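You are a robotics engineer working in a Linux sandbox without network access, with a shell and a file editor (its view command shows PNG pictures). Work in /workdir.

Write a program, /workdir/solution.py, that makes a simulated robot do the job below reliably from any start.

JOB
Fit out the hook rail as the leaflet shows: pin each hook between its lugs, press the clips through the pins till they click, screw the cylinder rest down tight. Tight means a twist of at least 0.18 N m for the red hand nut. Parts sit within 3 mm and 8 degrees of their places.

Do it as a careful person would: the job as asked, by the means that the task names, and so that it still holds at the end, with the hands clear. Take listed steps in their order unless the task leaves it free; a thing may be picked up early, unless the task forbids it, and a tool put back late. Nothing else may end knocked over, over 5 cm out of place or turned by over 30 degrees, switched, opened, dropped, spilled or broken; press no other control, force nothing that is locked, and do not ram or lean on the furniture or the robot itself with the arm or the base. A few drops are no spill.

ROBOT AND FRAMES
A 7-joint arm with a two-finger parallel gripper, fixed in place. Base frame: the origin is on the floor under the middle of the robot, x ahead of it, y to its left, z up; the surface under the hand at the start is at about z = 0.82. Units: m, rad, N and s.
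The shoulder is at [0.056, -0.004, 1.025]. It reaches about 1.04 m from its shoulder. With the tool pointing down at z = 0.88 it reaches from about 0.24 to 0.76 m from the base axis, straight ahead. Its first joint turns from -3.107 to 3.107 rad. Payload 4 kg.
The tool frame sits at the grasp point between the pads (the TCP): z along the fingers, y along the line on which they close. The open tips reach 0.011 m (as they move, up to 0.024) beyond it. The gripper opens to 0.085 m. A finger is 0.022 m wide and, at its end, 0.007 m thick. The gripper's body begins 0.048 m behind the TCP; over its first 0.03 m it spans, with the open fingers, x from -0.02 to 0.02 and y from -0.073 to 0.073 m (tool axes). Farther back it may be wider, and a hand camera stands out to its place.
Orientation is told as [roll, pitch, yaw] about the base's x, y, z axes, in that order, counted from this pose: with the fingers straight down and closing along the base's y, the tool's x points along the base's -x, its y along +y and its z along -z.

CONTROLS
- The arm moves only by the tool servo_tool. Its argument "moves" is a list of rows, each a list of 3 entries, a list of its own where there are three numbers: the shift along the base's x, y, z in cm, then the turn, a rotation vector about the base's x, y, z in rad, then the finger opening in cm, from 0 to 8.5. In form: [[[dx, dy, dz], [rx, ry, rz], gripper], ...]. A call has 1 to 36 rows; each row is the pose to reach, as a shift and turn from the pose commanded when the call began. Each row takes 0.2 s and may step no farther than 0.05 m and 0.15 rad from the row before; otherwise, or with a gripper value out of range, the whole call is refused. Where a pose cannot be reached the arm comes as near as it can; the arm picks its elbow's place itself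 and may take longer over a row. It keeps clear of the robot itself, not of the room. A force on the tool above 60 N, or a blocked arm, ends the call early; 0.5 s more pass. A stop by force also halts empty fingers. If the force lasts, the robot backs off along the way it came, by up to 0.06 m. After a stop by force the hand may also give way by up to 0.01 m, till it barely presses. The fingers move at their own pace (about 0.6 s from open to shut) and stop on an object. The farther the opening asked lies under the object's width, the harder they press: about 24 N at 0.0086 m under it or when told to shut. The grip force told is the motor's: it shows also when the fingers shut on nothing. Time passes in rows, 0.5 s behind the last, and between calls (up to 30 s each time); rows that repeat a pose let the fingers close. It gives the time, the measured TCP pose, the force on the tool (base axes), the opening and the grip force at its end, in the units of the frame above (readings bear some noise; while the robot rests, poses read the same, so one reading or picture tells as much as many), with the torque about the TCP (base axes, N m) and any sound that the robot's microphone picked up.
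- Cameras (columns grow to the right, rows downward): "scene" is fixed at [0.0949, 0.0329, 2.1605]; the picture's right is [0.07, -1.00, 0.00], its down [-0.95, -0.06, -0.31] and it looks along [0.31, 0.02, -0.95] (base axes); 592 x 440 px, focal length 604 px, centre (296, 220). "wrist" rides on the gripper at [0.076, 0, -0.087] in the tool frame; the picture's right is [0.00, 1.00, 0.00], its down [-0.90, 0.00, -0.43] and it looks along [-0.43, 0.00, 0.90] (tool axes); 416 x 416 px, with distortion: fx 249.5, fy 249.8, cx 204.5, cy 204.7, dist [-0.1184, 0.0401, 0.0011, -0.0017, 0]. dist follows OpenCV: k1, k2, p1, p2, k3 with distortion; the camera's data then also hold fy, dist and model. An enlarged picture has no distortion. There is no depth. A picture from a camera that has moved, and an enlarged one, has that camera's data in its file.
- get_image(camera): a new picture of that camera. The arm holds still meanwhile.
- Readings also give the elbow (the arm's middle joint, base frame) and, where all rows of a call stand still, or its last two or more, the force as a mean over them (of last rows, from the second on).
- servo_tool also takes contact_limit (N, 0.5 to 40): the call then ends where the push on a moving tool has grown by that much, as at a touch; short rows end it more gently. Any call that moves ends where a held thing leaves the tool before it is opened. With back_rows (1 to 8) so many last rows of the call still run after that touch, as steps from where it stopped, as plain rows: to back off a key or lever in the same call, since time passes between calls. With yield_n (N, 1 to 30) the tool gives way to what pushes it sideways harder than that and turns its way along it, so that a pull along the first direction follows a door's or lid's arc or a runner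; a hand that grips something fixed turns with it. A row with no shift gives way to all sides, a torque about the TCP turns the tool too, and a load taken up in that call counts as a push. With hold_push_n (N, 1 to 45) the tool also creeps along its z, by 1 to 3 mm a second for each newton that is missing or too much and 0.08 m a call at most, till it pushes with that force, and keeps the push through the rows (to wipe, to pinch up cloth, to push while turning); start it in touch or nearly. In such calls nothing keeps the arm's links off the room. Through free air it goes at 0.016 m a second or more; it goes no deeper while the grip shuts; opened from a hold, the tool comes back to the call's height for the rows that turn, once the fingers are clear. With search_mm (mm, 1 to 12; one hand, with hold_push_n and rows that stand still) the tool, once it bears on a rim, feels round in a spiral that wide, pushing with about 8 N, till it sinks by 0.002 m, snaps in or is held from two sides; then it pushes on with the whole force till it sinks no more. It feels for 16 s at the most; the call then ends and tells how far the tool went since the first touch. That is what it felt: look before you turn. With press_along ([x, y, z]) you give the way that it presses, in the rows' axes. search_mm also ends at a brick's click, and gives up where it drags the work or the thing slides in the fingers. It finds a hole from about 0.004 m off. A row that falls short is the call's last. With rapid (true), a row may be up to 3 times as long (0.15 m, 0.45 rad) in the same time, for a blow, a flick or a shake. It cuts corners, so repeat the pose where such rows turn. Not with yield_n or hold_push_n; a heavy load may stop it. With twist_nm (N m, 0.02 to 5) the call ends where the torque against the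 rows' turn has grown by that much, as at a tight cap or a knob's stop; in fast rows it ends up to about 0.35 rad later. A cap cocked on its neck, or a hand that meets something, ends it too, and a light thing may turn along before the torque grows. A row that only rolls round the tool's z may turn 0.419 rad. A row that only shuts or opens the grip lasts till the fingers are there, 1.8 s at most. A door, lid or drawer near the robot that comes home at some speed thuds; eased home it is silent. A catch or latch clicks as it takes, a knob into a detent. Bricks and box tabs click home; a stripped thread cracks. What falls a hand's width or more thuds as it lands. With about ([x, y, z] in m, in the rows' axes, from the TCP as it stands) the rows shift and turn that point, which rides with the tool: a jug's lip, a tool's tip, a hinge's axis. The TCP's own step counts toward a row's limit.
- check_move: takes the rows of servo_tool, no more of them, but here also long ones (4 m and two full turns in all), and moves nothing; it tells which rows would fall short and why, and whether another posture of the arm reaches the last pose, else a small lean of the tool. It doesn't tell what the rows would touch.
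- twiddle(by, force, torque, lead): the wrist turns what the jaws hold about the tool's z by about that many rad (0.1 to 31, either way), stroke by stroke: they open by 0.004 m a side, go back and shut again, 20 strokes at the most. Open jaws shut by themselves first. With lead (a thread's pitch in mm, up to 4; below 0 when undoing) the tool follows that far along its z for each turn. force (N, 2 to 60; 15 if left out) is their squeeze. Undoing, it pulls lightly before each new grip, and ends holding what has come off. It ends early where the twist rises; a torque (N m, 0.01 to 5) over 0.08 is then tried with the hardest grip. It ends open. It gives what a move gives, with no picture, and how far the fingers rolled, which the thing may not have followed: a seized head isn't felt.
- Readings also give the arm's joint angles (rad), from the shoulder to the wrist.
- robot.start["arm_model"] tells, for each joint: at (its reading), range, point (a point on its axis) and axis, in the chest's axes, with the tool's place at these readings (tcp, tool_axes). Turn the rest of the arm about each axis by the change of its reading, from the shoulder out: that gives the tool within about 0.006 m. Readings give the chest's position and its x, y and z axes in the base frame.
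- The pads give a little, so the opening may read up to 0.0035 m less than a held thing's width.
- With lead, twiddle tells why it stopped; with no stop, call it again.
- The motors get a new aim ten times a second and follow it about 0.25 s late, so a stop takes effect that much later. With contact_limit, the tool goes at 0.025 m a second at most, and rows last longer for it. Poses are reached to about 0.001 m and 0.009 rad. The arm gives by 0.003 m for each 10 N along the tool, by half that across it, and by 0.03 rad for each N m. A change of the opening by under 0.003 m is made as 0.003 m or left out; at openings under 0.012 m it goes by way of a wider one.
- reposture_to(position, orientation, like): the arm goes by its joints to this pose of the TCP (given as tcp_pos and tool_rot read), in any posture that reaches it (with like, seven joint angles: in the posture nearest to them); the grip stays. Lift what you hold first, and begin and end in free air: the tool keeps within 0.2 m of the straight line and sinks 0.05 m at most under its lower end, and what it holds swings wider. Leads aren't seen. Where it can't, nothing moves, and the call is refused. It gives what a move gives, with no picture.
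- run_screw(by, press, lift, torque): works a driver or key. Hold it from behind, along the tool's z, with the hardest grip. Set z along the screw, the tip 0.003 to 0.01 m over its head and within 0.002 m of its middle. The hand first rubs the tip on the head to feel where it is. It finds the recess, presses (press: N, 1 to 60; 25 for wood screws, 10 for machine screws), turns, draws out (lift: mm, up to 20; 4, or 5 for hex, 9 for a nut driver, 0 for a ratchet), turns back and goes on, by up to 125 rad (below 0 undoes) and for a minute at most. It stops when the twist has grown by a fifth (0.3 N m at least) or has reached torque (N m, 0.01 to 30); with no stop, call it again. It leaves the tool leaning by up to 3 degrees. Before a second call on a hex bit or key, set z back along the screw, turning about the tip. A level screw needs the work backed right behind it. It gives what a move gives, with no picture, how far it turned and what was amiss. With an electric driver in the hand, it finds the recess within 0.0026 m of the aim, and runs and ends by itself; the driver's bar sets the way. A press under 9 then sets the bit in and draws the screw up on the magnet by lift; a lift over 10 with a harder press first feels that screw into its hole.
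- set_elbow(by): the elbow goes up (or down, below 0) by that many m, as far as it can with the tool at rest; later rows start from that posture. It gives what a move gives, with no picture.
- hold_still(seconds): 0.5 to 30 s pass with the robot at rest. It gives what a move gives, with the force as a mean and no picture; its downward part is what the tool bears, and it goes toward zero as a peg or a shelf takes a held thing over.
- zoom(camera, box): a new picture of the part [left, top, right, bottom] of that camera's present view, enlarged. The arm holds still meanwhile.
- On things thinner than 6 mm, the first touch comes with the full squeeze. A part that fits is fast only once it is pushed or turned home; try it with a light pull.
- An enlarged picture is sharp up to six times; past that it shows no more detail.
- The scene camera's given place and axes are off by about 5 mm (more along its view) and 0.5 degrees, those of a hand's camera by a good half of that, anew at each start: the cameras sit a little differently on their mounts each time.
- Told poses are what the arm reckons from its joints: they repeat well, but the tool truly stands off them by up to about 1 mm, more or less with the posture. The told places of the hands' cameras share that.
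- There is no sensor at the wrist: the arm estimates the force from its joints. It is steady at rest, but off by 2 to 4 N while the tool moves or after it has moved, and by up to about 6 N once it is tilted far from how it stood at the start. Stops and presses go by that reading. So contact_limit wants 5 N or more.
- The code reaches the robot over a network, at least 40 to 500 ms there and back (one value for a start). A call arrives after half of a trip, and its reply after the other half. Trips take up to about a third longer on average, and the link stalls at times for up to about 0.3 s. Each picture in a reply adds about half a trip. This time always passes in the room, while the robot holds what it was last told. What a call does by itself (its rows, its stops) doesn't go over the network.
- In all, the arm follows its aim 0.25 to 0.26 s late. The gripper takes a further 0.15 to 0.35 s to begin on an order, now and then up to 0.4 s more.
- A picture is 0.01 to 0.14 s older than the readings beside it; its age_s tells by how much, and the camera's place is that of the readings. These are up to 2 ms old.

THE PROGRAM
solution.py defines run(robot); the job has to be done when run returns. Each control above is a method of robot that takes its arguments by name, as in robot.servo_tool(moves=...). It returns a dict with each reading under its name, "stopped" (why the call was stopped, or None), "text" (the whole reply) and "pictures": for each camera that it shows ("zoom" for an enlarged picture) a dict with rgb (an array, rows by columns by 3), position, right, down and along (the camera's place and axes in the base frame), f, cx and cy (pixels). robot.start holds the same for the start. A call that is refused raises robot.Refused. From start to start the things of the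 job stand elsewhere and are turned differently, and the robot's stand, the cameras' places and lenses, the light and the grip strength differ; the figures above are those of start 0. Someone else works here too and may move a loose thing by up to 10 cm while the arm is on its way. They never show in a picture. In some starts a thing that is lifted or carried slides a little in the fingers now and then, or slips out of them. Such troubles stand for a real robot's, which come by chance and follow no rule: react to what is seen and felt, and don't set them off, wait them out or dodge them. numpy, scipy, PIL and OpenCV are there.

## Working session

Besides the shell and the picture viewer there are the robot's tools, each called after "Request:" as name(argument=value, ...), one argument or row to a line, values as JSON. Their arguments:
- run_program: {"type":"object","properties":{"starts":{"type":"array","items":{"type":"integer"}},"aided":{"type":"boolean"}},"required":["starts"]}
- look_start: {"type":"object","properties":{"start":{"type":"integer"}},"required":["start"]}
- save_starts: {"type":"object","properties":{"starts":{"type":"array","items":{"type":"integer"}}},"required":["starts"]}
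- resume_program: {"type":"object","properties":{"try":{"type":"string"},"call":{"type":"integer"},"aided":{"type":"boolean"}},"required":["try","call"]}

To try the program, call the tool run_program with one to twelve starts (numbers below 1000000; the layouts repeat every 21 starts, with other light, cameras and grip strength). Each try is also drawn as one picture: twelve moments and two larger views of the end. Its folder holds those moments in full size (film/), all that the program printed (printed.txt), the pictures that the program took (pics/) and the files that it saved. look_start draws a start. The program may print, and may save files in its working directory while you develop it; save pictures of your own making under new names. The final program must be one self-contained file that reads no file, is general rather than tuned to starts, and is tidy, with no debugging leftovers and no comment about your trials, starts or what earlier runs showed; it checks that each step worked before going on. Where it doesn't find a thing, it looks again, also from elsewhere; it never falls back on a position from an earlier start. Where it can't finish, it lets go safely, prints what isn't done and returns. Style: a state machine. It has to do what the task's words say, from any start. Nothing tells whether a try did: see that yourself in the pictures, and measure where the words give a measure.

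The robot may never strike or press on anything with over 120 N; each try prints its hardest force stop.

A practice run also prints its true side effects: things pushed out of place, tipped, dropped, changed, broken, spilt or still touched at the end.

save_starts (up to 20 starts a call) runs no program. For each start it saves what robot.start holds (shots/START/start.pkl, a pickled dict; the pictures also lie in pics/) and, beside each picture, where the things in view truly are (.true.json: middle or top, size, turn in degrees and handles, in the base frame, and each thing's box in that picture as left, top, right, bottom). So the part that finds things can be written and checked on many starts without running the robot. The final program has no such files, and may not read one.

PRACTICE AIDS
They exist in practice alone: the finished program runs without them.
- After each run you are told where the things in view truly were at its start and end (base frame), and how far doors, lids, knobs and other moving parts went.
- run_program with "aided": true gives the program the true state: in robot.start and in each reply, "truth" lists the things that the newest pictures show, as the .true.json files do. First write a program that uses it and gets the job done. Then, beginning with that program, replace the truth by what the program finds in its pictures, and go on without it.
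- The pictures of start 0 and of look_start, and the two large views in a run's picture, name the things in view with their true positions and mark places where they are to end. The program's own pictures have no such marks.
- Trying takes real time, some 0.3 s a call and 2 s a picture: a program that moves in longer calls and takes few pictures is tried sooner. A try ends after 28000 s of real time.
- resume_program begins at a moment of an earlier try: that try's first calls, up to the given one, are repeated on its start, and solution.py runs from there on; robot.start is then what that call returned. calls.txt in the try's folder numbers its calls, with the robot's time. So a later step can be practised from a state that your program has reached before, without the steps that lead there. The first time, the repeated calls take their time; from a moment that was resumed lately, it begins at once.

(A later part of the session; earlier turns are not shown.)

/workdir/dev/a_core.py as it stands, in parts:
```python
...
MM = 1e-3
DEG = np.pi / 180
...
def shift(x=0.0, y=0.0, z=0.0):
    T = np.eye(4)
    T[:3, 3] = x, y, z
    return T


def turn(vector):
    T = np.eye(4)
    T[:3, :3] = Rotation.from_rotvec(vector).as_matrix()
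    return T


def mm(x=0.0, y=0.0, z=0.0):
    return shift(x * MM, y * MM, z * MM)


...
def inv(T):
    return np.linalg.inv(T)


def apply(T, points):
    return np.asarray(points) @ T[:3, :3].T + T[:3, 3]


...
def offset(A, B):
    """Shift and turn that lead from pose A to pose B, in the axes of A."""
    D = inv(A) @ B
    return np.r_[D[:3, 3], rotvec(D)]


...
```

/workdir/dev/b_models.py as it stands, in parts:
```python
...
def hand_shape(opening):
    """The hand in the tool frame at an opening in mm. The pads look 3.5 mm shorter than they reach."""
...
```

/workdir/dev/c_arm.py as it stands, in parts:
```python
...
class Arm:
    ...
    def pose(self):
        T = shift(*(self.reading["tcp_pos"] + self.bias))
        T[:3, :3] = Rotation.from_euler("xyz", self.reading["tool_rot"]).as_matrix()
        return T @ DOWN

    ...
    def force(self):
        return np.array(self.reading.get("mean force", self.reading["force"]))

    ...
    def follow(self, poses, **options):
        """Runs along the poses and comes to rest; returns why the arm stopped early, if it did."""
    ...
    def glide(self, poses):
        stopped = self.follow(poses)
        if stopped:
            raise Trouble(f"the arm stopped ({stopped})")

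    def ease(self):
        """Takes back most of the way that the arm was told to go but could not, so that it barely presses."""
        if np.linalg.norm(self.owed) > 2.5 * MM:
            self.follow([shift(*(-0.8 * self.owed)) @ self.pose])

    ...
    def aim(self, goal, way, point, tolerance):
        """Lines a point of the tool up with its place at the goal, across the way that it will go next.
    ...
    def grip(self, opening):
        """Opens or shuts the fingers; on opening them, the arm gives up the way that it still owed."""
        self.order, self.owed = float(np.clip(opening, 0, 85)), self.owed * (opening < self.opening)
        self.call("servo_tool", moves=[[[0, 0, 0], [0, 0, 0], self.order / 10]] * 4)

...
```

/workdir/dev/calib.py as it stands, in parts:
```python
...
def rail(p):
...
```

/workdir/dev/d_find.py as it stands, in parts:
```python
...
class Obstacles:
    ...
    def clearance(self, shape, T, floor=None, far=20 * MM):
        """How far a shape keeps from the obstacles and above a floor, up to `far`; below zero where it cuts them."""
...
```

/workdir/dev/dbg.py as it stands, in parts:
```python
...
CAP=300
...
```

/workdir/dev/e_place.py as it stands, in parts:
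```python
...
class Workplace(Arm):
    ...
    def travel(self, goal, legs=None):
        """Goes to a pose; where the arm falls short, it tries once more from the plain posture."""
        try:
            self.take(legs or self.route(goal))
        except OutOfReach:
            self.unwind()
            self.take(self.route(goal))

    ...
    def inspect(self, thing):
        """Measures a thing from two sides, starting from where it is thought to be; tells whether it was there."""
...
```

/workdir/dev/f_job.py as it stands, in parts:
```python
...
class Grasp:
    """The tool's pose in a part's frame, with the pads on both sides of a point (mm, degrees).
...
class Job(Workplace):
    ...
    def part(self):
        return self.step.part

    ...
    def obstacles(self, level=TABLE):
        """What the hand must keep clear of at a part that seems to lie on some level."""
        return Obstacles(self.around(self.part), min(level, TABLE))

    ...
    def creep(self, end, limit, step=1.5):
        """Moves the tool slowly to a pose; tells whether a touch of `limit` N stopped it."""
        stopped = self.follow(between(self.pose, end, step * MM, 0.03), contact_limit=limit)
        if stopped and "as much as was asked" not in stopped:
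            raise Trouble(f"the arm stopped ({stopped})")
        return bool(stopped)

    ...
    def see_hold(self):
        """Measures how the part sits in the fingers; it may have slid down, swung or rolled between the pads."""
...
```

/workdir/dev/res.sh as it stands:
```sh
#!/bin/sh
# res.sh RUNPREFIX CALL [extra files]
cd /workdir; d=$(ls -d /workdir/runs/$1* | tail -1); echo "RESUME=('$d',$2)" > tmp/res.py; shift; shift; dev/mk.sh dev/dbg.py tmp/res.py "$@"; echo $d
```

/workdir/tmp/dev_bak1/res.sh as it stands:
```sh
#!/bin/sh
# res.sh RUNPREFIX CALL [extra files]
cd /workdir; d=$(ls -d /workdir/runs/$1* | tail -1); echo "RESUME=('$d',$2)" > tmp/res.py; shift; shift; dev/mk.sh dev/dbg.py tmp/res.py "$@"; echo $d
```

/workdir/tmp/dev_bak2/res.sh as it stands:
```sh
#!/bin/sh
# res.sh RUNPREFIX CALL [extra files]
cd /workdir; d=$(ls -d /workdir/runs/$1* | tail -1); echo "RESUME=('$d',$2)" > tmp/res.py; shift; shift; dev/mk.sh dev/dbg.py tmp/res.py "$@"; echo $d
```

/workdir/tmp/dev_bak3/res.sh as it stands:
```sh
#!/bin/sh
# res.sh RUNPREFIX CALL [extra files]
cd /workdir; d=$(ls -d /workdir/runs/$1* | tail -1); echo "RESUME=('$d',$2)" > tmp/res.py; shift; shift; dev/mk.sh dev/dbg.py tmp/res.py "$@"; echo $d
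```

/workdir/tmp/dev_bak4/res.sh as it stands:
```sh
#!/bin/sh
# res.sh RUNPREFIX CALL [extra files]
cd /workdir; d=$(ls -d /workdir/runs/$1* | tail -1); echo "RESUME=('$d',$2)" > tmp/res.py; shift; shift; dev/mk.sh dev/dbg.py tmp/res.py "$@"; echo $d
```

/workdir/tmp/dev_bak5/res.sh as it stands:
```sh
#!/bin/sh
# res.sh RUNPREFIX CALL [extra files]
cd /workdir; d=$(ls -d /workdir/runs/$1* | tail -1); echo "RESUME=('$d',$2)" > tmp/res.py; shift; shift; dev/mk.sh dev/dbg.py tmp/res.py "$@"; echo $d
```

Request:
resume_program(
  try="042_start16",
  call=481,
  aided=true,
)

```text
start 16: the program ran to its end; ended at 1023 s after 63 calls; force stops 0; side effects: none; picture: runs/045_start16/film.png
truly, at the start (base frame, m): cylinder hook middle [0.057, 0.512, 0.873], turned -80.0 degrees; clevis pin middle [0.275, 0.228, 0.831], turned -51.0 degrees; hose hook middle [0.047, 0.577, 0.865], turned -80.0 degrees; clevis pin middle [0.379, 0.246, 0.845], turned 81.0 degrees; cylinder rest middle [0.262, 0.437, 0.828], turned 14.0 degrees; hitch clip middle [0.431, 0.224, 0.852], turned -9.0 degrees; hitch clip middle [0.439, 0.279, 0.852], turned -9.0 degrees; red hand nut middle [0.185, 0.329, 0.83], turned 23.0 degrees; pin block middle [0.379, 0.25, 0.832], turned -9.0 degrees
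truly, at the end (base frame, m): cylinder hook middle [0.267, 0.534, 0.931], turned -45.0 degrees; clevis pin middle [0.423, 0.391, 0.901], turned 135.0 degrees; hose hook middle [0.415, 0.387, 0.923], turned -45.0 degrees; clevis pin middle [0.275, 0.539, 0.901], turned -43.0 degrees; cylinder rest middle [0.262, 0.437, 0.828], turned 14.0 degrees; hitch clip middle [0.405, 0.395, 0.912], turned 134.0 degrees; red hand nut middle [0.185, 0.329, 0.83], turned 23.0 degrees; pin block middle [0.379, 0.25, 0.832], turned -9.0 degrees; leaflet middle [0.467, 0.608, 0.953], turned -54.0 degrees; hook block middle [0.06, 0.546, 0.829], turned -80.0 degrees
[(' pin', [418, 395, 901], 134.0, 0), ('clip', [401, 398, 911], 137.0, 6)]
deep 0 0 0 0
0 [ 0.6 -0.6  1.5 -0.   0.1  0.2] [ 1.1 -2.   0. ] 20.8  [(' pin', [418, 395, 901], 137.0, 0), ('clip', [401, 398, 913], 136.0, 4)]
1 [ 0.5 -0.4  0.9 -0.3  0.1  0.2] [ 3.1 -3.4  4. ] 20.8  
2 [ 0.6 -1.2  0.6 -0.5  0.2  0.3] [ 1.3 -2.3  8.2] 20.8  [(' pin', [418, 395, 901], 136.0, 5), ('clip', [402, 399, 912], 136.0, 4)]
3 [ 0.5 -1.4 -0.6 -0.5  0.3  0.2] [-0.3 -0.7 10.8] 21.2  
4 [ 0.4 -1.6 -1.7 -0.5  0.3  0. ] [-0.3 -0.2  9.9] 20.8  [(' pin', [418, 395, 901], 135.0, 8), ('clip', [402, 399, 911], 136.0, 2)]
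5 [ 0.1 -1.6 -3.7 -0.5  0.3  0. ] [ 0.3 -0.5 10.9] 20.8  
[(' pin', [418, 394, 901], 135.0, 1), ('clip', [401, 397, 911], 138.0, 7)]
deep 4 0 0 0
0 [-0.2 -0.3  1.5  3.9 -0.1  0.1] [ 1.  -2.3 -1.9] 21.2  [(' pin', [418, 395, 901], 133.0, 1), ('clip', [403, 399, 913], 137.0, 4)]
1 [ 0.4 -0.5  0.9  3.8 -0.1  0.1] [ 0.8 -1.8  2.6] 21.2  
2 [ 0.6 -1.   0.7  3.6 -0.   0.2] [ 1.7 -1.4  7.2] 21.2  [(' pin', [418, 395, 901], 133.0, 4), ('clip', [403, 400, 912], 137.0, 5)]
3 [ 0.2 -1.2  0.1  3.7  0.1  0.1] [ 0.9 -0.8 11.2] 21.2  
4 [-0.  -1.6 -2.   3.7  0.1  0.1] [ 1.1  1.3 10.9] 21.2  [(' pin', [418, 395, 901], 133.0, 5), ('clip', [403, 400, 912], 138.0, 6)]
5 [-0.3 -1.3 -3.   3.6  0.3  0.2] [-0.   0.9 11.6] 21.2  
[(' pin', [418, 395, 901], 134.0, 0), ('clip', [402, 397, 911], 140.0, 6)]
deep 8 0 0 0
0 [-0.3 -0.1  1.3  7.8  0.3 -0.4] [-0.9 -3.3 -1.6] 0.0  [(' pin', [423, 391, 901], 135.0, 2), ('clip', [405, 395, 912], 134.0, 0)]
1 [-0.2  0.  -1.8  7.8  0.3 -0.4] [ 0.7 -3.3 -2.2] 0.0  
2 [-0.3  0.  -4.6  7.8  0.3 -0.4] [ 1.4 -2.7 -2.5] 0.0  [(' pin', [423, 391, 901], 135.0, 2), ('clip', [405, 395, 912], 134.0, 0)]
[(' pin', [423, 391, 901], 135.0, 2), ('clip', [405, 395, 912], 134.0, 0)]
deep -4 0 0 0
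0 [ 0.2  0.4  1.  -4.1  0.1 -0.3] [-1.1 -2.3 -1.4] 0.0  [(' pin', [423, 391, 901], 135.0, 2), ('clip', [405, 395, 912], 134.0, 0)]
1 [ 0.1  0.2 -1.5 -4.1  0.1 -0.3] [ 1.6 -3.7 -0.2] 0.0  
2 [ 0.1  0.5 -4.3 -4.1  0.1 -0.3] [-1.2 -0.8 -2.4] 0.0  [(' pin', [423, 391, 901], 135.0, 2), ('clip', [405, 395, 912], 134.0, 0)]
[(' pin', [423, 391, 901], 135.0, 2), ('clip', [405, 395, 912], 134.0, 0)]
```

```bash
cd /workdir; cat $(ls -d runs/* | tail -1)/printed.txt | sed 's/  */ /g' | cut -c1-170
```

```text
[(' pin', [418, 395, 901], 134.0, 0), ('clip', [401, 398, 911], 137.0, 6)]
deep 0 0 0 0
0 [ 0.6 -0.6 1.5 -0. 0.1 0.2] [ 1.1 -2. 0. ] 20.8 [(' pin', [418, 395, 901], 137.0, 0), ('clip', [401, 398, 913], 136.0, 4)]
1 [ 0.5 -0.4 0.9 -0.3 0.1 0.2] [ 3.1 -3.4 4. ] 20.8 
2 [ 0.6 -1.2 0.6 -0.5 0.2 0.3] [ 1.3 -2.3 8.2] 20.8 [(' pin', [418, 395, 901], 136.0, 5), ('clip', [402, 399, 912], 136.0, 4)]
3 [ 0.5 -1.4 -0.6 -0.5 0.3 0.2] [-0.3 -0.7 10.8] 21.2 
4 [ 0.4 -1.6 -1.7 -0.5 0.3 0. ] [-0.3 -0.2 9.9] 20.8 [(' pin', [418, 395, 901], 135.0, 8), ('clip', [402, 399, 911], 136.0, 2)]
5 [ 0.1 -1.6 -3.7 -0.5 0.3 0. ] [ 0.3 -0.5 10.9] 20.8 
[(' pin', [418, 394, 901], 135.0, 1), ('clip', [401, 397, 911], 138.0, 7)]
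deep 4 0 0 0
0 [-0.2 -0.3 1.5 3.9 -0.1 0.1] [ 1. -2.3 -1.9] 21.2 [(' pin', [418, 395, 901], 133.0, 1), ('clip', [403, 399, 913], 137.0, 4)]
1 [ 0.4 -0.5 0.9 3.8 -0.1 0.1] [ 0.8 -1.8 2.6] 21.2 
2 [ 0.6 -1. 0.7 3.6 -0. 0.2] [ 1.7 -1.4 7.2] 21.2 [(' pin', [418, 395, 901], 133.0, 4), ('clip', [403, 400, 912], 137.0, 5)]
3 [ 0.2 -1.2 0.1 3.7 0.1 0.1] [ 0.9 -0.8 11.2] 21.2 
4 [-0. -1.6 -2. 3.7 0.1 0.1] [ 1.1 1.3 10.9] 21.2 [(' pin', [418, 395, 901], 133.0, 5), ('clip', [403, 400, 912], 138.0, 6)]
5 [-0.3 -1.3 -3. 3.6 0.3 0.2] [-0. 0.9 11.6] 21.2 
[(' pin', [418, 395, 901], 134.0, 0), ('clip', [402, 397, 911], 140.0, 6)]
deep 8 0 0 0
0 [-0.3 -0.1 1.3 7.8 0.3 -0.4] [-0.9 -3.3 -1.6] 0.0 [(' pin', [423, 391, 901], 135.0, 2), ('clip', [405, 395, 912], 134.0, 0)]
1 [-0.2 0. -1.8 7.8 0.3 -0.4] [ 0.7 -3.3 -2.2] 0.0 
2 [-0.3 0. -4.6 7.8 0.3 -0.4] [ 1.4 -2.7 -2.5] 0.0 [(' pin', [423, 391, 901], 135.0, 2), ('clip', [405, 395, 912], 134.0, 0)]
[(' pin', [423, 391, 901], 135.0, 2), ('clip', [405, 395, 912], 134.0, 0)]
deep -4 0 0 0
0 [ 0.2 0.4 1. -4.1 0.1 -0.3] [-1.1 -2.3 -1.4] 0.0 [(' pin', [423, 391, 901], 135.0, 2), ('clip', [405, 395, 912], 134.0, 0)]
1 [ 0.1 0.2 -1.5 -4.1 0.1 -0.3] [ 1.6 -3.7 -0.2] 0.0 
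2 [ 0.1 0.5 -4.3 -4.1 0.1 -0.3] [-1.2 -0.8 -2.4] 0.0 [(' pin', [423, 391, 901], 135.0, 2), ('clip', [405, 395, 912], 134.0, 0)]
[(' pin', [423, 391, 901], 135.0, 2), ('clip', [405, 395, 912], 134.0, 0)]
```

```bash
cd /workdir; cat > tmp/x.py <<'E'

def truth(j):
    r=j.robot.get_image(camera='wrist'); c=j.part.centre
    return [(t['name'][-4],(apply(inv(j.rail.pose),np.array(t['centre']))*1000).round(1).tolist(),t['yaw'],t['tilt']) for t in r['truth'] if np.linalg.norm(np.array(t['centre'])-c)<0.04 and t['name'][-4:] in('clip',' pin')]
def deep(j,tilt,dy=0,yaw=0,pitch=0):
    seat=j.seat(j.step).pose; R=seat[:3,:3]
    g=Grasp((0,9.45,37.8),21.3,0,180,0,-7,8,15); print('deep',tilt,dy,yaw,pitch)
    T=j.part.pose@g.tool
    j.grip(33); j.travel(T@mm(z=-30)); j.aim(T@mm(z=-25),T[:3,2],np.zeros(3),0.4); j.creep(T,8,3); j.grip(0); j.heard=''
    j.grasp,j.held,j.hold=g,j.part,inv(g.tool); j.see_hold(); h=j.hold
    T=seat@mm(0,dy,12)@turn(X*tilt*DEG)@turn(Y*pitch*DEG)@turn(Z*yaw*DEG)@mm(z=-12+3.5)@inv(h)
    j.glide([T]); 
    for k in range(9):
        miss=T[:3,3]-j.pose[:3,3]
        if k>1: print(k,(offset(seat,j.pose@h@mm(z=12))/U-[0,0,12,0,0,0]).round(1),(j.force@R).round(1),j.heard,truth(j) if k%2==0 else '')
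        if j.heard or miss[2]>7*MM: break
        j.follow([shift(miss[0],miss[1],-(3 if k<3 else 2)*MM)@j.pose])
    j.ease(); j.held=None; j.grip(33); j.glide([j.pose@mm(z=-30)]); j.inspect(j.part); print(offset(seat,j.part.pose)/U); return j.heard
def EXPERIMENT(j):
    for a in ((-4,),(-8,),(0,-1.5),(0,1.5),(-4,1.5)):
        if deep(j,*a): break
E
dev/res.sh 042_start16 481 tmp/x.py
```

```text
/workdir/runs/042_start16
```

Request:
resume_program(
  try="042_start16",
  call=481,
  aided=true,
)

```text
start 16: the program ran to its end; ended at 1181 s after 148 calls; force stops 0; side effects: none; picture: runs/046_start16/film.png
truly, at the start (base frame, m): cylinder hook middle [0.057, 0.512, 0.873], turned -80.0 degrees; clevis pin middle [0.275, 0.228, 0.831], turned -51.0 degrees; hose hook middle [0.047, 0.577, 0.865], turned -80.0 degrees; clevis pin middle [0.379, 0.246, 0.845], turned 81.0 degrees; cylinder rest middle [0.262, 0.437, 0.828], turned 14.0 degrees; hitch clip middle [0.431, 0.224, 0.852], turned -9.0 degrees; hitch clip middle [0.439, 0.279, 0.852], turned -9.0 degrees; red hand nut middle [0.185, 0.329, 0.83], turned 23.0 degrees; pin block middle [0.379, 0.25, 0.832], turned -9.0 degrees
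truly, at the end (base frame, m): cylinder hook middle [0.267, 0.534, 0.931], turned -45.0 degrees; clevis pin middle [0.418, 0.395, 0.901], turned 137.0 degrees; hose hook middle [0.415, 0.387, 0.923], turned -45.0 degrees; clevis pin middle [0.275, 0.539, 0.901], turned -43.0 degrees; cylinder rest middle [0.262, 0.437, 0.828], turned 14.0 degrees; hitch clip middle [0.401, 0.396, 0.911], turned 143.0 degrees; hitch clip middle [0.292, 0.535, 0.911], turned -45.0 degrees; red hand nut middle [0.185, 0.329, 0.83], turned 23.0 degrees; leaflet middle [0.467, 0.608, 0.953], turned -54.0 degrees; pin block middle [0.379, 0.25, 0.832], turned -9.0 degrees; hook block middle [0.06, 0.546, 0.829], turned -80.0 degrees
 0.2 -0.1 -2.2 -4.8  0.3  0. ] [1.3 1.6 9.8]  
6 [-0.  -0.5 -3.7 -4.8  0.2 -0.1] [-0.2  2.7 11.3]  [(' ', [101.5, -0.1, 81.6], 134.0, 4), ('c', [86.6, -9.3, 90.6], 135.0, 5)]
[-1.15 -1.88  1.33 -8.42 -0.33 -2.69]
deep -8 0 0 0
2 [ 0.   0.3  0.3 -8.3 -0.2  0.3] [-1.5 -0.7  5.1]  [(' ', [101.5, -0.1, 81.6], 134.0, 4), ('c', [86.6, -10.7, 90.6], 135.0, 8)]
3 [-0.1 -0.4 -0.1 -8.3  0.1  0. ] [-1.4  0.5  8.5]  
4 [ 0.4 -0.4 -0.6 -8.5  0.1  0.1] [-1.3  1.4  8.7]  [(' ', [101.5, -0.1, 81.6], 134.0, 5), ('c', [85.9, -10.0, 90.6], 135.0, 8)]
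5 [ 1.1 -0.3 -2.3 -8.6 -0.1  0.2] [-0.8 -0.5 10.2]  
6 [ 1.1 -0.3 -3.9 -8.7 -0.2  0.2] [ 2.7 -0.8 10.8]  [(' ', [101.5, -0.1, 81.6], 135.0, 7), ('c', [85.9, -11.4, 89.6], 135.0, 9)]
[-0.38 -0.86  3.23 -8.68 -2.34  6.98]
deep 0 -1.5 0 0
2 [ 0.3 -1.6  0.2  0.2  0.3 -0.3] [-0.7  3.8  2.7]  [(' ', [100.8, 0.6, 81.6], 134.0, 3), ('c', [85.2, -7.9, 92.6], 135.0, 4)]
3 [ 0.2 -3.5 -0.2 -0.3  0.2 -0.2] [-1.1  1.4  8.6]  
4 [ 0.3 -3.  -0.9 -0.7  0.2 -0.1] [-0.1 -3.4  9.3]  [(' ', [101.5, -0.1, 81.6], 135.0, 7), ('c', [85.9, -7.2, 92.6], 135.0, 7)]
5 [ 0.1 -0.8 -2.4 -0.5  0.2 -0.2] [ 0.2 -0.6  9.5]  
6 [-0.1 -0.8 -3.  -0.4  0.2 -0.1] [ 0.6  1.8 10.9]  [(' ', [101.5, -0.1, 81.6], 134.0, 7), ('c', [85.9, -8.6, 91.6], 135.0, 4)]
7 [ 0.4 -2.5 -5.  -0.5  0.2 -0.1] [ 2.4 -0.5 11.4]  
[-1.11 -1.17  1.32 -5.31 -0.9  -4.63]
deep 0 1.5 0 0
2 [ 0.   0.9  0.1 -0.3  0.2 -0.2] [-1.  -4.2  4.1]  [(' ', [101.5, -0.1, 81.6], 135.0, 2), ('c', [85.9, -10.0, 92.6], 135.0, 2)]
3 [-0.2  0.7 -0.3 -0.6  0.2 -0.2] [-0.2 -3.8  8.3]  
4 [ 0.3  0.7 -0.7 -0.7  0.3 -0.2] [-1.  -2.9 10.5]  [(' ', [101.5, -0.1, 81.6], 135.0, 4), ('c', [85.9, -10.0, 91.6], 135.0, 3)]
5 [ 0.   0.5 -1.6 -0.7  0.2 -0.1] [ 0.4 -2.4 12.5]  
6 [ 0.6  0.4 -3.4 -0.9  0.1 -0.1] [ 0.2 -2.1 11.3]  [(' ', [101.5, -0.1, 81.6], 134.0, 4), ('c', [85.9, -10.0, 91.6], 135.0, 4)]
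[-0.89 -1.72  1.12 -9.36 -0.53 -3.94]
deep -4 1.5 0 0
2 [ 0.   0.7  0.2 -4.2  0.2 -0.1] [ 0.1 -0.3  1.7]  [(' ', [100.8, -0.8, 81.6], 135.0, 3), ('c', [85.9, -10.0, 91.6], 135.0, 4)]
3 [-0.3  1.1 -0.1 -4.6  0.3  0. ] [-0.3 -1.   6. ]  
4 [-0.3  1.2 -0.4 -4.6  0.3 -0.1] [-1.   0.3  7.9]  [(' ', [101.5, -0.1, 81.6], 135.0, 5), ('c', [86.6, -10.7, 90.6], 135.0, 4)]
5 [-0.2  1.3 -1.7 -4.7  0.3 -0. ] [ 0.  -3.1  9.6]  
6 [ 0.2  1.3 -3.3 -4.8  0.3  0. ] [ 0.7 -1.5 11.9]  [(' ', [101.5, -0.1, 81.6], 135.0, 8), ('c', [85.9, -11.4, 90.6], 136.0, 6)]
7 [ 0.9  1.4 -5.1 -4.8  0.3  0. ] [ 0.8 -2.5 12.3]  
[-1.01  1.01  1.37 -4.84  0.36  7.31]
```

```bash
cd /workdir; cat > tmp/x.py <<'E'

def truth(j):
    r=j.robot.get_image(camera='wrist'); c=j.part.centre
    return [(t['name'][-4],(apply(inv(j.rail.pose),np.array(t['centre']))*1000).round(1).tolist(),t['yaw'],t['tilt']) for t in r['truth'] if np.linalg.norm(np.array(t['centre'])-c)<0.04 and t['name'][-4:] in('clip',' pin')]
def straddle(j,w,dy,roll=0,side=3,lean=7,top=36):
    seat=j.seat(j.step).pose; R=seat[:3,:3]
    g=Grasp((0,9.45+dy,37.8),w,0,180,roll,-lean,side,-np.sqrt(10.6**2-(w/2)**2)-1.3)
    T=seat@g.tool; print('straddle',w,dy,roll,'room',j.obstacles().clearance(hand_shape(w),T)/MM)
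    S=shift(*(apply(j.part.pose,np.array([0,9.45,37.8])*MM)-apply(seat,g.point))*(1,1,0))@T
    j.grip(w); j.travel(shift(z=0.03)@S); j.aim(shift(z=0.008)@S,-Z,np.zeros(3),0.4); j.glide([shift(z=0.001)@S]); j.heard=''
    for k in range(18):
        miss=T[:3,3]-j.pose[:3,3]
        if k%3==2 or j.heard: print(k,(-miss@R/MM).round(1),(j.force@R).round(1),round(j.opening,1),j.heard,truth(j))
        if j.heard or j.force[2]>top: break
        j.follow([shift(miss[0],miss[1],-2*MM)@j.pose])
    j.ease(); j.glide([shift(z=0.02)@j.pose]);  j.inspect(j.part); print(offset(seat,j.part.pose)/U); return j.heard
def EXPERIMENT(j):
    for a in ((15,-1.5),(15,-4),(15,1)):
        if straddle(j,*a): break
E
dev/res.sh 042_start16 481 tmp/x.py
```

```text
/workdir/runs/042_start16
```

Request:
resume_program(
  try="042_start16",
  call=481,
  aided=true,
)

```text
start 16: the program ran to its end; ended at 986 s after 25 calls; force stops 0; side effects: none; picture: runs/047_start16/film.png
truly, at the start (base frame, m): cylinder hook middle [0.057, 0.512, 0.873], turned -80.0 degrees; clevis pin middle [0.275, 0.228, 0.831], turned -51.0 degrees; hose hook middle [0.047, 0.577, 0.865], turned -80.0 degrees; clevis pin middle [0.379, 0.246, 0.845], turned 81.0 degrees; cylinder rest middle [0.262, 0.437, 0.828], turned 14.0 degrees; hitch clip middle [0.431, 0.224, 0.852], turned -9.0 degrees; hitch clip middle [0.439, 0.279, 0.852], turned -9.0 degrees; red hand nut middle [0.185, 0.329, 0.83], turned 23.0 degrees; pin block middle [0.379, 0.25, 0.832], turned -9.0 degrees
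truly, at the end (base frame, m): cylinder hook middle [0.267, 0.534, 0.931], turned -45.0 degrees; clevis pin middle [0.418, 0.395, 0.901], turned 133.0 degrees; hose hook middle [0.415, 0.387, 0.923], turned -46.0 degrees; clevis pin middle [0.275, 0.539, 0.901], turned -43.0 degrees; cylinder rest middle [0.262, 0.437, 0.828], turned 14.0 degrees; hitch clip middle [0.401, 0.398, 0.91], turned 137.0 degrees; red hand nut middle [0.185, 0.329, 0.83], turned 23.0 degrees; leaflet middle [0.467, 0.608, 0.953], turned -54.0 degrees; pin block middle [0.379, 0.25, 0.832], turned -9.0 degrees; hook block middle [0.06, 0.546, 0.829], turned -80.0 degrees
straddle 15 -1.5 0 room 6.599917738730313
2 [-0.5  0.1 -1.6] [-0.6  1.  -0.9] 15.6  [(' ', [101.5, -0.1, 81.6], 132.0, 2), ('c', [87.3, -10.0, 91.6], 137.0, 6)]
5 [ 0.4  0.3 -3.1] [1.3 5.5 7.1] 16.8  [(' ', [101.5, -0.1, 81.6], 132.0, 5), ('c', [87.3, -10.0, 90.6], 136.0, 8)]
7 [ 0.9 -0.4 -3.6] [ 3.6  7.  14.2] 17.2 snap [(' ', [101.5, -0.1, 81.6], 132.0, 6), ('c', [86.6, -9.3, 89.6], 135.0, 7)]
[-1.02 -0.66  0.05 -2.71 -0.14  1.82]
```

```bash
cd /workdir; cat $(ls -d runs/* | tail -1)/printed.txt | sed 's/  */ /g' | cut -c1-170 | head -12
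```

```text
straddle 15 -1.5 0 room 6.599917738730313
2 [-0.5 0.1 -1.6] [-0.6 1. -0.9] 15.6 [(' ', [101.5, -0.1, 81.6], 132.0, 2), ('c', [87.3, -10.0, 91.6], 137.0, 6)]
5 [ 0.4 0.3 -3.1] [1.3 5.5 7.1] 16.8 [(' ', [101.5, -0.1, 81.6], 132.0, 5), ('c', [87.3, -10.0, 90.6], 136.0, 8)]
7 [ 0.9 -0.4 -3.6] [ 3.6 7. 14.2] 17.2 snap [(' ', [101.5, -0.1, 81.6], 132.0, 6), ('c', [86.6, -9.3, 89.6], 135.0, 7)]
[-1.02 -0.66 0.05 -2.71 -0.14 1.82]
```

```bash
cd /workdir; cat > tmp/x.py <<'E'

def truth(j):
    r=j.robot.get_image(camera='wrist'); c=j.part.centre
    return [(t['name'][-4],(apply(inv(j.rail.pose),np.array(t['centre']))*1000).round(1).tolist(),t['yaw'],t['tilt']) for t in r['truth'] if np.linalg.norm(np.array(t['centre'])-c)<0.04 and t['name'][-4:] in('clip',' pin')]
def unsnap(j):
    g=Grasp((0,9.45,37.8),21.3,0,180,0,-7,8,15); T=j.part.pose@g.tool
    j.grip(33); j.travel(T@mm(z=-30)); j.aim(T@mm(z=-25),T[:3,2],np.zeros(3),0.4); j.creep(T,8,3); j.grip(0); j.heard=''
    for k in range(8):
        j.follow([shift(z=2.5*MM)@j.pose])
        if j.heard: break
    print('  pull',j.heard,k,j.force.round(1)); j.creep(j.seat(j.step).pose@g.tool,5); j.ease(); j.grip(33); j.glide([j.pose@mm(z=-30)]); j.inspect(j.part)
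def straddle(j,w,dy,side=3,lean=7,top=30):
    seat=j.seat(j.step).pose; R=seat[:3,:3]
    g=Grasp((0,9.45+dy,37.8),w,0,180,0,-lean,side,-np.sqrt(10.6**2-(w/2)**2)-1.3)
    T=seat@g.tool; print('straddle',w,dy,side,'from',(offset(seat,j.part.pose)/U).round(1))
    S=shift(*(apply(j.part.pose,np.array([0,9.45,37.8])*MM)-apply(seat,g.point))*(1,1,0))@T
    j.grip(w); j.travel(shift(z=0.03)@S); j.aim(shift(z=0.008)@S,-Z,np.zeros(3),0.4); j.glide([shift(z=0.001)@S]); j.heard=''; f0=j.force@R; last=f0
    for k in range(20):
        miss=T[:3,3]-j.pose[:3,3]
        if j.heard or j.force[2]>top: print(' ',k,(-miss@R/MM).round(1),(last-f0).round(1),(j.force@R-f0).round(1),round(j.opening,1),j.heard,truth(j)); break
        last=j.force@R
        j.follow([shift(miss[0],miss[1],-2*MM)@j.pose])
    if not j.heard:
        for d in ((0,2),(0,2),(0,2),(2,-3),(-2,0),(-2,0),(2,-3),(0,-2)):
            j.follow([shift(*(R@np.r_[d,0]*MM))@j.pose]); print('   rock',d,((j.pose[:3,3]-T[:3,3])@R/MM).round(1),(j.force@R-f0).round(1),j.heard,truth(j))
            if j.heard: break
    h=j.heard; j.ease(); j.glide([shift(z=0.02)@j.pose]);  j.inspect(j.part); return h
def EXPERIMENT(j):
    global CAP; CAP=900
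    for a in ((12,-2.5,5,10),(15,-1.5),(15,0),(15,-3),(17,-1.5),(12,-1.5),(15,1.5),(15,-1.5,5,10)):
        if straddle(j,*a): unsnap(j)
E
dev/res.sh 042_start16 481 tmp/x.py
```

```text
/workdir/runs/042_start16
```

Request:
resume_program(
  try="042_start16",
  call=481,
  aided=true,
)

```text
start 16: the program ran to its end; ended at 1457 s after 337 calls; force stops 0; side effects: none; picture: runs/048_start16/film.png
truly, at the start (base frame, m): cylinder hook middle [0.057, 0.512, 0.873], turned -80.0 degrees; clevis pin middle [0.275, 0.228, 0.831], turned -51.0 degrees; hose hook middle [0.047, 0.577, 0.865], turned -80.0 degrees; clevis pin middle [0.379, 0.246, 0.845], turned 81.0 degrees; cylinder rest middle [0.262, 0.437, 0.828], turned 14.0 degrees; hitch clip middle [0.431, 0.224, 0.852], turned -9.0 degrees; hitch clip middle [0.439, 0.279, 0.852], turned -9.0 degrees; red hand nut middle [0.185, 0.329, 0.83], turned 23.0 degrees; pin block middle [0.379, 0.25, 0.832], turned -9.0 degrees
truly, at the end (base frame, m): cylinder hook middle [0.267, 0.534, 0.931], turned -45.0 degrees; clevis pin middle [0.418, 0.396, 0.901], turned 135.0 degrees; hose hook middle [0.415, 0.388, 0.923], turned -46.0 degrees; clevis pin middle [0.275, 0.539, 0.901], turned -43.0 degrees; cylinder rest middle [0.262, 0.437, 0.828], turned 14.0 degrees; hitch clip middle [0.315, 0.334, 0.826], turned -107.0 degrees; red hand nut middle [0.185, 0.329, 0.83], turned 23.0 degrees; leaflet middle [0.467, 0.608, 0.953], turned -54.0 degrees; pin block middle [0.379, 0.25, 0.832], turned -9.0 degrees; hook block middle [0.06, 0.546, 0.829], turned -80.0 degrees
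, 136.0, 26)]
   rock (-2, 0) [-2.7  5.7 -8.5] [ 2.5 19.7 28.9]  [(' ', [101.5, -0.1, 82.6], 132.0, 18), ('c', [88.0, -12.1, 87.6], 138.0, 26)]
   rock (2, -3) [-0.9  4.  -7.7] [-1.3 23.4 31.9]  [(' ', [101.5, -0.1, 82.6], 132.0, 18), ('c', [87.3, -11.4, 87.6], 137.0, 23)]
   rock (0, -2) [-0.5  2.2 -6.7] [-0.4 24.3 33.5]  [(' ', [101.5, -0.1, 81.6], 131.0, 16), ('c', [87.3, -11.4, 88.6], 136.0, 20)]
straddle 15 1.5 3 from [-0.3 -2.4  0.5 -9.  -2.1  3.1]
  14 [-0.3  1.1 -9.8] [-0.4 16.2 31.3] [-1.3 18.5 34.8] 20.0  [(' ', [101.5, -0.1, 81.6], 131.0, 9), ('c', [89.5, -10.7, 88.6], 141.0, 17)]
   rock (0, 2) [ -0.4   2.8 -11.1] [-1.5 19.4 31.7]  [(' ', [101.5, -0.1, 81.6], 131.0, 12), ('c', [88.8, -11.4, 88.6], 142.0, 19)]
   rock (0, 2) [  0.6  -3.  -22.3] [-0.4  5.1 12.7]  [(' ', [101.5, -0.1, 81.6], 131.0, 9), ('c', [88.0, -7.9, 90.6], 140.0, 3)]
   rock (0, 2) [  0.5  -2.3 -22.5] [-0.7 -1.1  8.4]  [(' ', [101.5, -0.1, 81.6], 132.0, 4), ('c', [88.0, -7.9, 90.6], 140.0, 3)]
   rock (2, -3) [  1.2  -3.3 -22.5] [-2.6  3.3  9.8]  [(' ', [101.5, -0.1, 81.6], 131.0, 2), ('c', [88.0, -7.9, 90.6], 140.0, 1)]
   rock (-2, 0) [  0.3  -3.4 -22.7] [-0.3  2.1  9.5]  [(' ', [101.5, -0.1, 81.6], 132.0, 2), ('c', [88.0, -7.9, 90.6], 140.0, 3)]
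   rock (-2, 0) [ -1.5  -3.7 -22.9] [-0.9  2.4  9.1]  [(' ', [102.2, 0.6, 81.6], 132.0, 3), ('c', [89.5, -7.9, 90.6], 140.0, 6)]
   rock (2, -3) [ -1.3  -5.2 -23.3] [-1.   4.7  7.3]  [(' ', [102.2, 0.6, 81.6], 131.0, 2), ('c', [88.8, -7.2, 90.6], 139.0, 7)]
   rock (0, -2) [ -0.7  -9.2 -24.2] [-1.7  0.2  5.5]  [(' ', [102.2, 0.6, 81.6], 132.0, 5), ('c', [89.5, -5.0, 91.6], 140.0, 15)]
straddle 15 -1.5 5 from [-5.8 -1.4 -0.  -8.8 -7.6 -0.9]
  0 [-9.8  6.  25.8] [0. 0. 0.] [0. 0. 0.] 16.8  [(' ', [101.5, -0.1, 81.6], 136.0, 2)]
   rock (0, 2) [-9.8  8.6 25.1] [-0.3  1.2 -1.2]  [(' ', [100.8, -0.8, 81.6], 135.0, 1)]
   rock (0, 2) [-9.9 10.4 24.7] [-0.1  1.5  0.1]  [(' ', [100.8, -0.8, 82.6], 135.0, 3)]
   rock (0, 2) [-10.   11.7  24.4] [-1.4 -0.8  0. ]  [(' ', [100.8, -0.8, 82.6], 135.0, 5)]
   rock (2, -3) [-9.6 10.7 24.2] [-3.3  5.7 -0.9]  [(' ', [100.8, -0.8, 82.6], 135.0, 5)]
   rock (-2, 0) [-9.8  9.4 24.5] [-0.4  3.7 -1.9]  [(' ', [100.8, -0.8, 82.6], 135.0, 8)]
   rock (-2, 0) [-10.   10.1  24.6] [ 0.6  4.  -1.8]  [(' ', [100.8, -0.8, 82.6], 135.0, 7)]
   rock (2, -3) [-9.5  6.3 25.2] [-0.1  3.2  0.8]  [(' ', [101.5, -0.1, 81.6], 135.0, 4)]
   rock (0, -2) [-9.1  4.  25.7] [1.3 3.  1.3]  [(' ', [100.8, 0.6, 81.6], 135.0, 3)]
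```

```bash
cd /workdir; cat $(ls -d runs/* | tail -1)/printed.txt | sed 's/  */ /g' | cut -c1-190 | head -70
```

```text
straddle 12 -2.5 5 from [-1.2 -0.8 1.3 -5.5 0.6 1.8]
 7 [ 0.5 0.1 -3.5] [ 0.9 6.8 13.2] [ 1.6 7.6 16.4] 14.0 snap [(' ', [101.5, -0.1, 81.6], 132.0, 4), ('c', [86.6, -9.3, 90.6], 135.0, 4)]
 pull pop 0 [ 2.6 0.8 -3.7]
straddle 15 -1.5 3 from [-0.7 -1.3 1.4 -6.4 -0.3 -0.6]
 8 [ 0.5 -0.3 -3.8] [ 0.2 8. 16.4] [ 0.8 9.5 18. ] 17.2 snap [(' ', [101.5, -0.1, 81.6], 132.0, 5), ('c', [86.6, -9.3, 89.6], 135.0, 7)]
 pull pop 1 [ 1.7 0.6 -2.3]
straddle 15 0 3 from [-0.9 -1.6 1.3 -8.5 -0.3 -0.3]
 9 [ 1.2 0.5 -5.8] [ 2.4 9.8 19.2] [ 3.1 12.3 22. ] 17.5 snap [(' ', [101.5, -0.1, 81.6], 131.0, 8), ('c', [86.6, -9.3, 89.6], 133.0, 8)]
 pull pop 1 [-0. 2.6 -2.4]
straddle 15 -3 3 from [-1.3 -1.3 1.6 -8.4 0.6 -1.1]
 6 [ 0.8 -0.8 -1.5] [-0.2 5.9 14.5] [-0.3 5.5 17.2] 16.4 snap [(' ', [101.5, -0.1, 81.6], 132.0, 5), ('c', [86.6, -9.3, 89.6], 133.0, 7)]
 pull pop 1 [ 1.2 1.7 -2.5]
straddle 17 -1.5 3 from [-0.7 -1.4 1.5 -8.5 -0.7 -0.9]
 10 [ 1.1 0.6 -5.2] [-1.2 13.2 20.9] [-0.7 14. 23.4] 20.8 snap [(' ', [101.5, -0.1, 81.6], 131.0, 7), ('c', [86.6, -9.3, 89.6], 132.0, 8)]
 pull pop 1 [ 1.1 1.3 -1.8]
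straddle 12 -1.5 3 from [-0.6 -1.5 2. -8.4 -0.4 -2.5]
 13 [ 0.3 0.7 -4.9] [ 1.4 15. 31.4] [ 0.7 16.5 33.5] 15.6 [(' ', [101.5, -0.1, 81.6], 132.0, 11), ('c', [86.6, -10.7, 88.6], 135.0, 15)]
 rock (0, 2) [-0.4 2.5 -5.8] [ 1.3 13.8 33.7] [(' ', [101.5, -0.1, 81.6], 132.0, 14), ('c', [87.3, -11.4, 88.6], 135.0, 18)]
 rock (0, 2) [-0.3 4.4 -7.1] [ 1.3 16.3 31. ] [(' ', [101.5, -0.1, 81.6], 132.0, 16), ('c', [86.6, -12.1, 87.6], 136.0, 22)]
 rock (0, 2) [-0.2 7.1 -8.7] [ 2.3 16.1 29.5] [(' ', [101.5, -0.1, 82.6], 132.0, 17), ('c', [87.3, -12.8, 87.6], 136.0, 26)]
 rock (2, -3) [ 1.5 6.3 -8.5] [ 3. 18.1 31.2] [(' ', [101.5, -0.1, 82.6], 132.0, 18), ('c', [85.9, -12.8, 87.6], 135.0, 26)]
 rock (-2, 0) [ 0.3 6.2 -8.7] [ 4.3 18. 30.2] [(' ', [101.5, -0.1, 82.6], 132.0, 18), ('c', [87.3, -12.8, 87.6], 136.0, 26)]
 rock (-2, 0) [-2.7 5.7 -8.5] [ 2.5 19.7 28.9] [(' ', [101.5, -0.1, 82.6], 132.0, 18), ('c', [88.0, -12.1, 87.6], 138.0, 26)]
 rock (2, -3) [-0.9 4. -7.7] [-1.3 23.4 31.9] [(' ', [101.5, -0.1, 82.6], 132.0, 18), ('c', [87.3, -11.4, 87.6], 137.0, 23)]
 rock (0, -2) [-0.5 2.2 -6.7] [-0.4 24.3 33.5] [(' ', [101.5, -0.1, 81.6], 131.0, 16), ('c', [87.3, -11.4, 88.6], 136.0, 20)]
straddle 15 1.5 3 from [-0.3 -2.4 0.5 -9. -2.1 3.1]
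 14 [-0.3 1.1 -9.8] [-0.4 16.2 31.3] [-1.3 18.5 34.8] 20.0 [(' ', [101.5, -0.1, 81.6], 131.0, 9), ('c', [89.5, -10.7, 88.6], 141.0, 17)]
 rock (0, 2) [ -0.4 2.8 -11.1] [-1.5 19.4 31.7] [(' ', [101.5, -0.1, 81.6], 131.0, 12), ('c', [88.8, -11.4, 88.6], 142.0, 19)]
 rock (0, 2) [ 0.6 -3. -22.3] [-0.4 5.1 12.7] [(' ', [101.5, -0.1, 81.6], 131.0, 9), ('c', [88.0, -7.9, 90.6], 140.0, 3)]
 rock (0, 2) [ 0.5 -2.3 -22.5] [-0.7 -1.1 8.4] [(' ', [101.5, -0.1, 81.6], 132.0, 4), ('c', [88.0, -7.9, 90.6], 140.0, 3)]
 rock (2, -3) [ 1.2 -3.3 -22.5] [-2.6 3.3 9.8] [(' ', [101.5, -0.1, 81.6], 131.0, 2), ('c', [88.0, -7.9, 90.6], 140.0, 1)]
 rock (-2, 0) [ 0.3 -3.4 -22.7] [-0.3 2.1 9.5] [(' ', [101.5, -0.1, 81.6], 132.0, 2), ('c', [88.0, -7.9, 90.6], 140.0, 3)]
 rock (-2, 0) [ -1.5 -3.7 -22.9] [-0.9 2.4 9.1] [(' ', [102.2, 0.6, 81.6], 132.0, 3), ('c', [89.5, -7.9, 90.6], 140.0, 6)]
 rock (2, -3) [ -1.3 -5.2 -23.3] [-1. 4.7 7.3] [(' ', [102.2, 0.6, 81.6], 131.0, 2), ('c', [88.8, -7.2, 90.6], 139.0, 7)]
 rock (0, -2) [ -0.7 -9.2 -24.2] [-1.7 0.2 5.5] [(' ', [102.2, 0.6, 81.6], 132.0, 5), ('c', [89.5, -5.0, 91.6], 140.0, 15)]
straddle 15 -1.5 5 from [-5.8 -1.4 -0. -8.8 -7.6 -0.9]
 0 [-9.8 6. 25.8] [0. 0. 0.] [0. 0. 0.] 16.8 [(' ', [101.5, -0.1, 81.6], 136.0, 2)]
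 rock (0, 2) [-9.8 8.6 25.1] [-0.3 1.2 -1.2] [(' ', [100.8, -0.8, 81.6], 135.0, 1)]
 rock (0, 2) [-9.9 10.4 24.7] [-0.1 1.5 0.1] [(' ', [100.8, -0.8, 82.6], 135.0, 3)]
 rock (0, 2) [-10. 11.7 24.4] [-1.4 -0.8 0. ] [(' ', [100.8, -0.8, 82.6], 135.0, 5)]
 rock (2, -3) [-9.6 10.7 24.2] [-3.3 5.7 -0.9] [(' ', [100.8, -0.8, 82.6], 135.0, 5)]
 rock (-2, 0) [-9.8 9.4 24.5] [-0.4 3.7 -1.9] [(' ', [100.8, -0.8, 82.6], 135.0, 8)]
 rock (-2, 0) [-10. 10.1 24.6] [ 0.6 4. -1.8] [(' ', [100.8, -0.8, 82.6], 135.0, 7)]
 rock (2, -3) [-9.5 6.3 25.2] [-0.1 3.2 0.8] [(' ', [101.5, -0.1, 81.6], 135.0, 4)]
 rock (0, -2) [-9.1 4. 25.7] [1.3 3. 1.3] [(' ', [100.8, 0.6, 81.6], 135.0, 3)]
```

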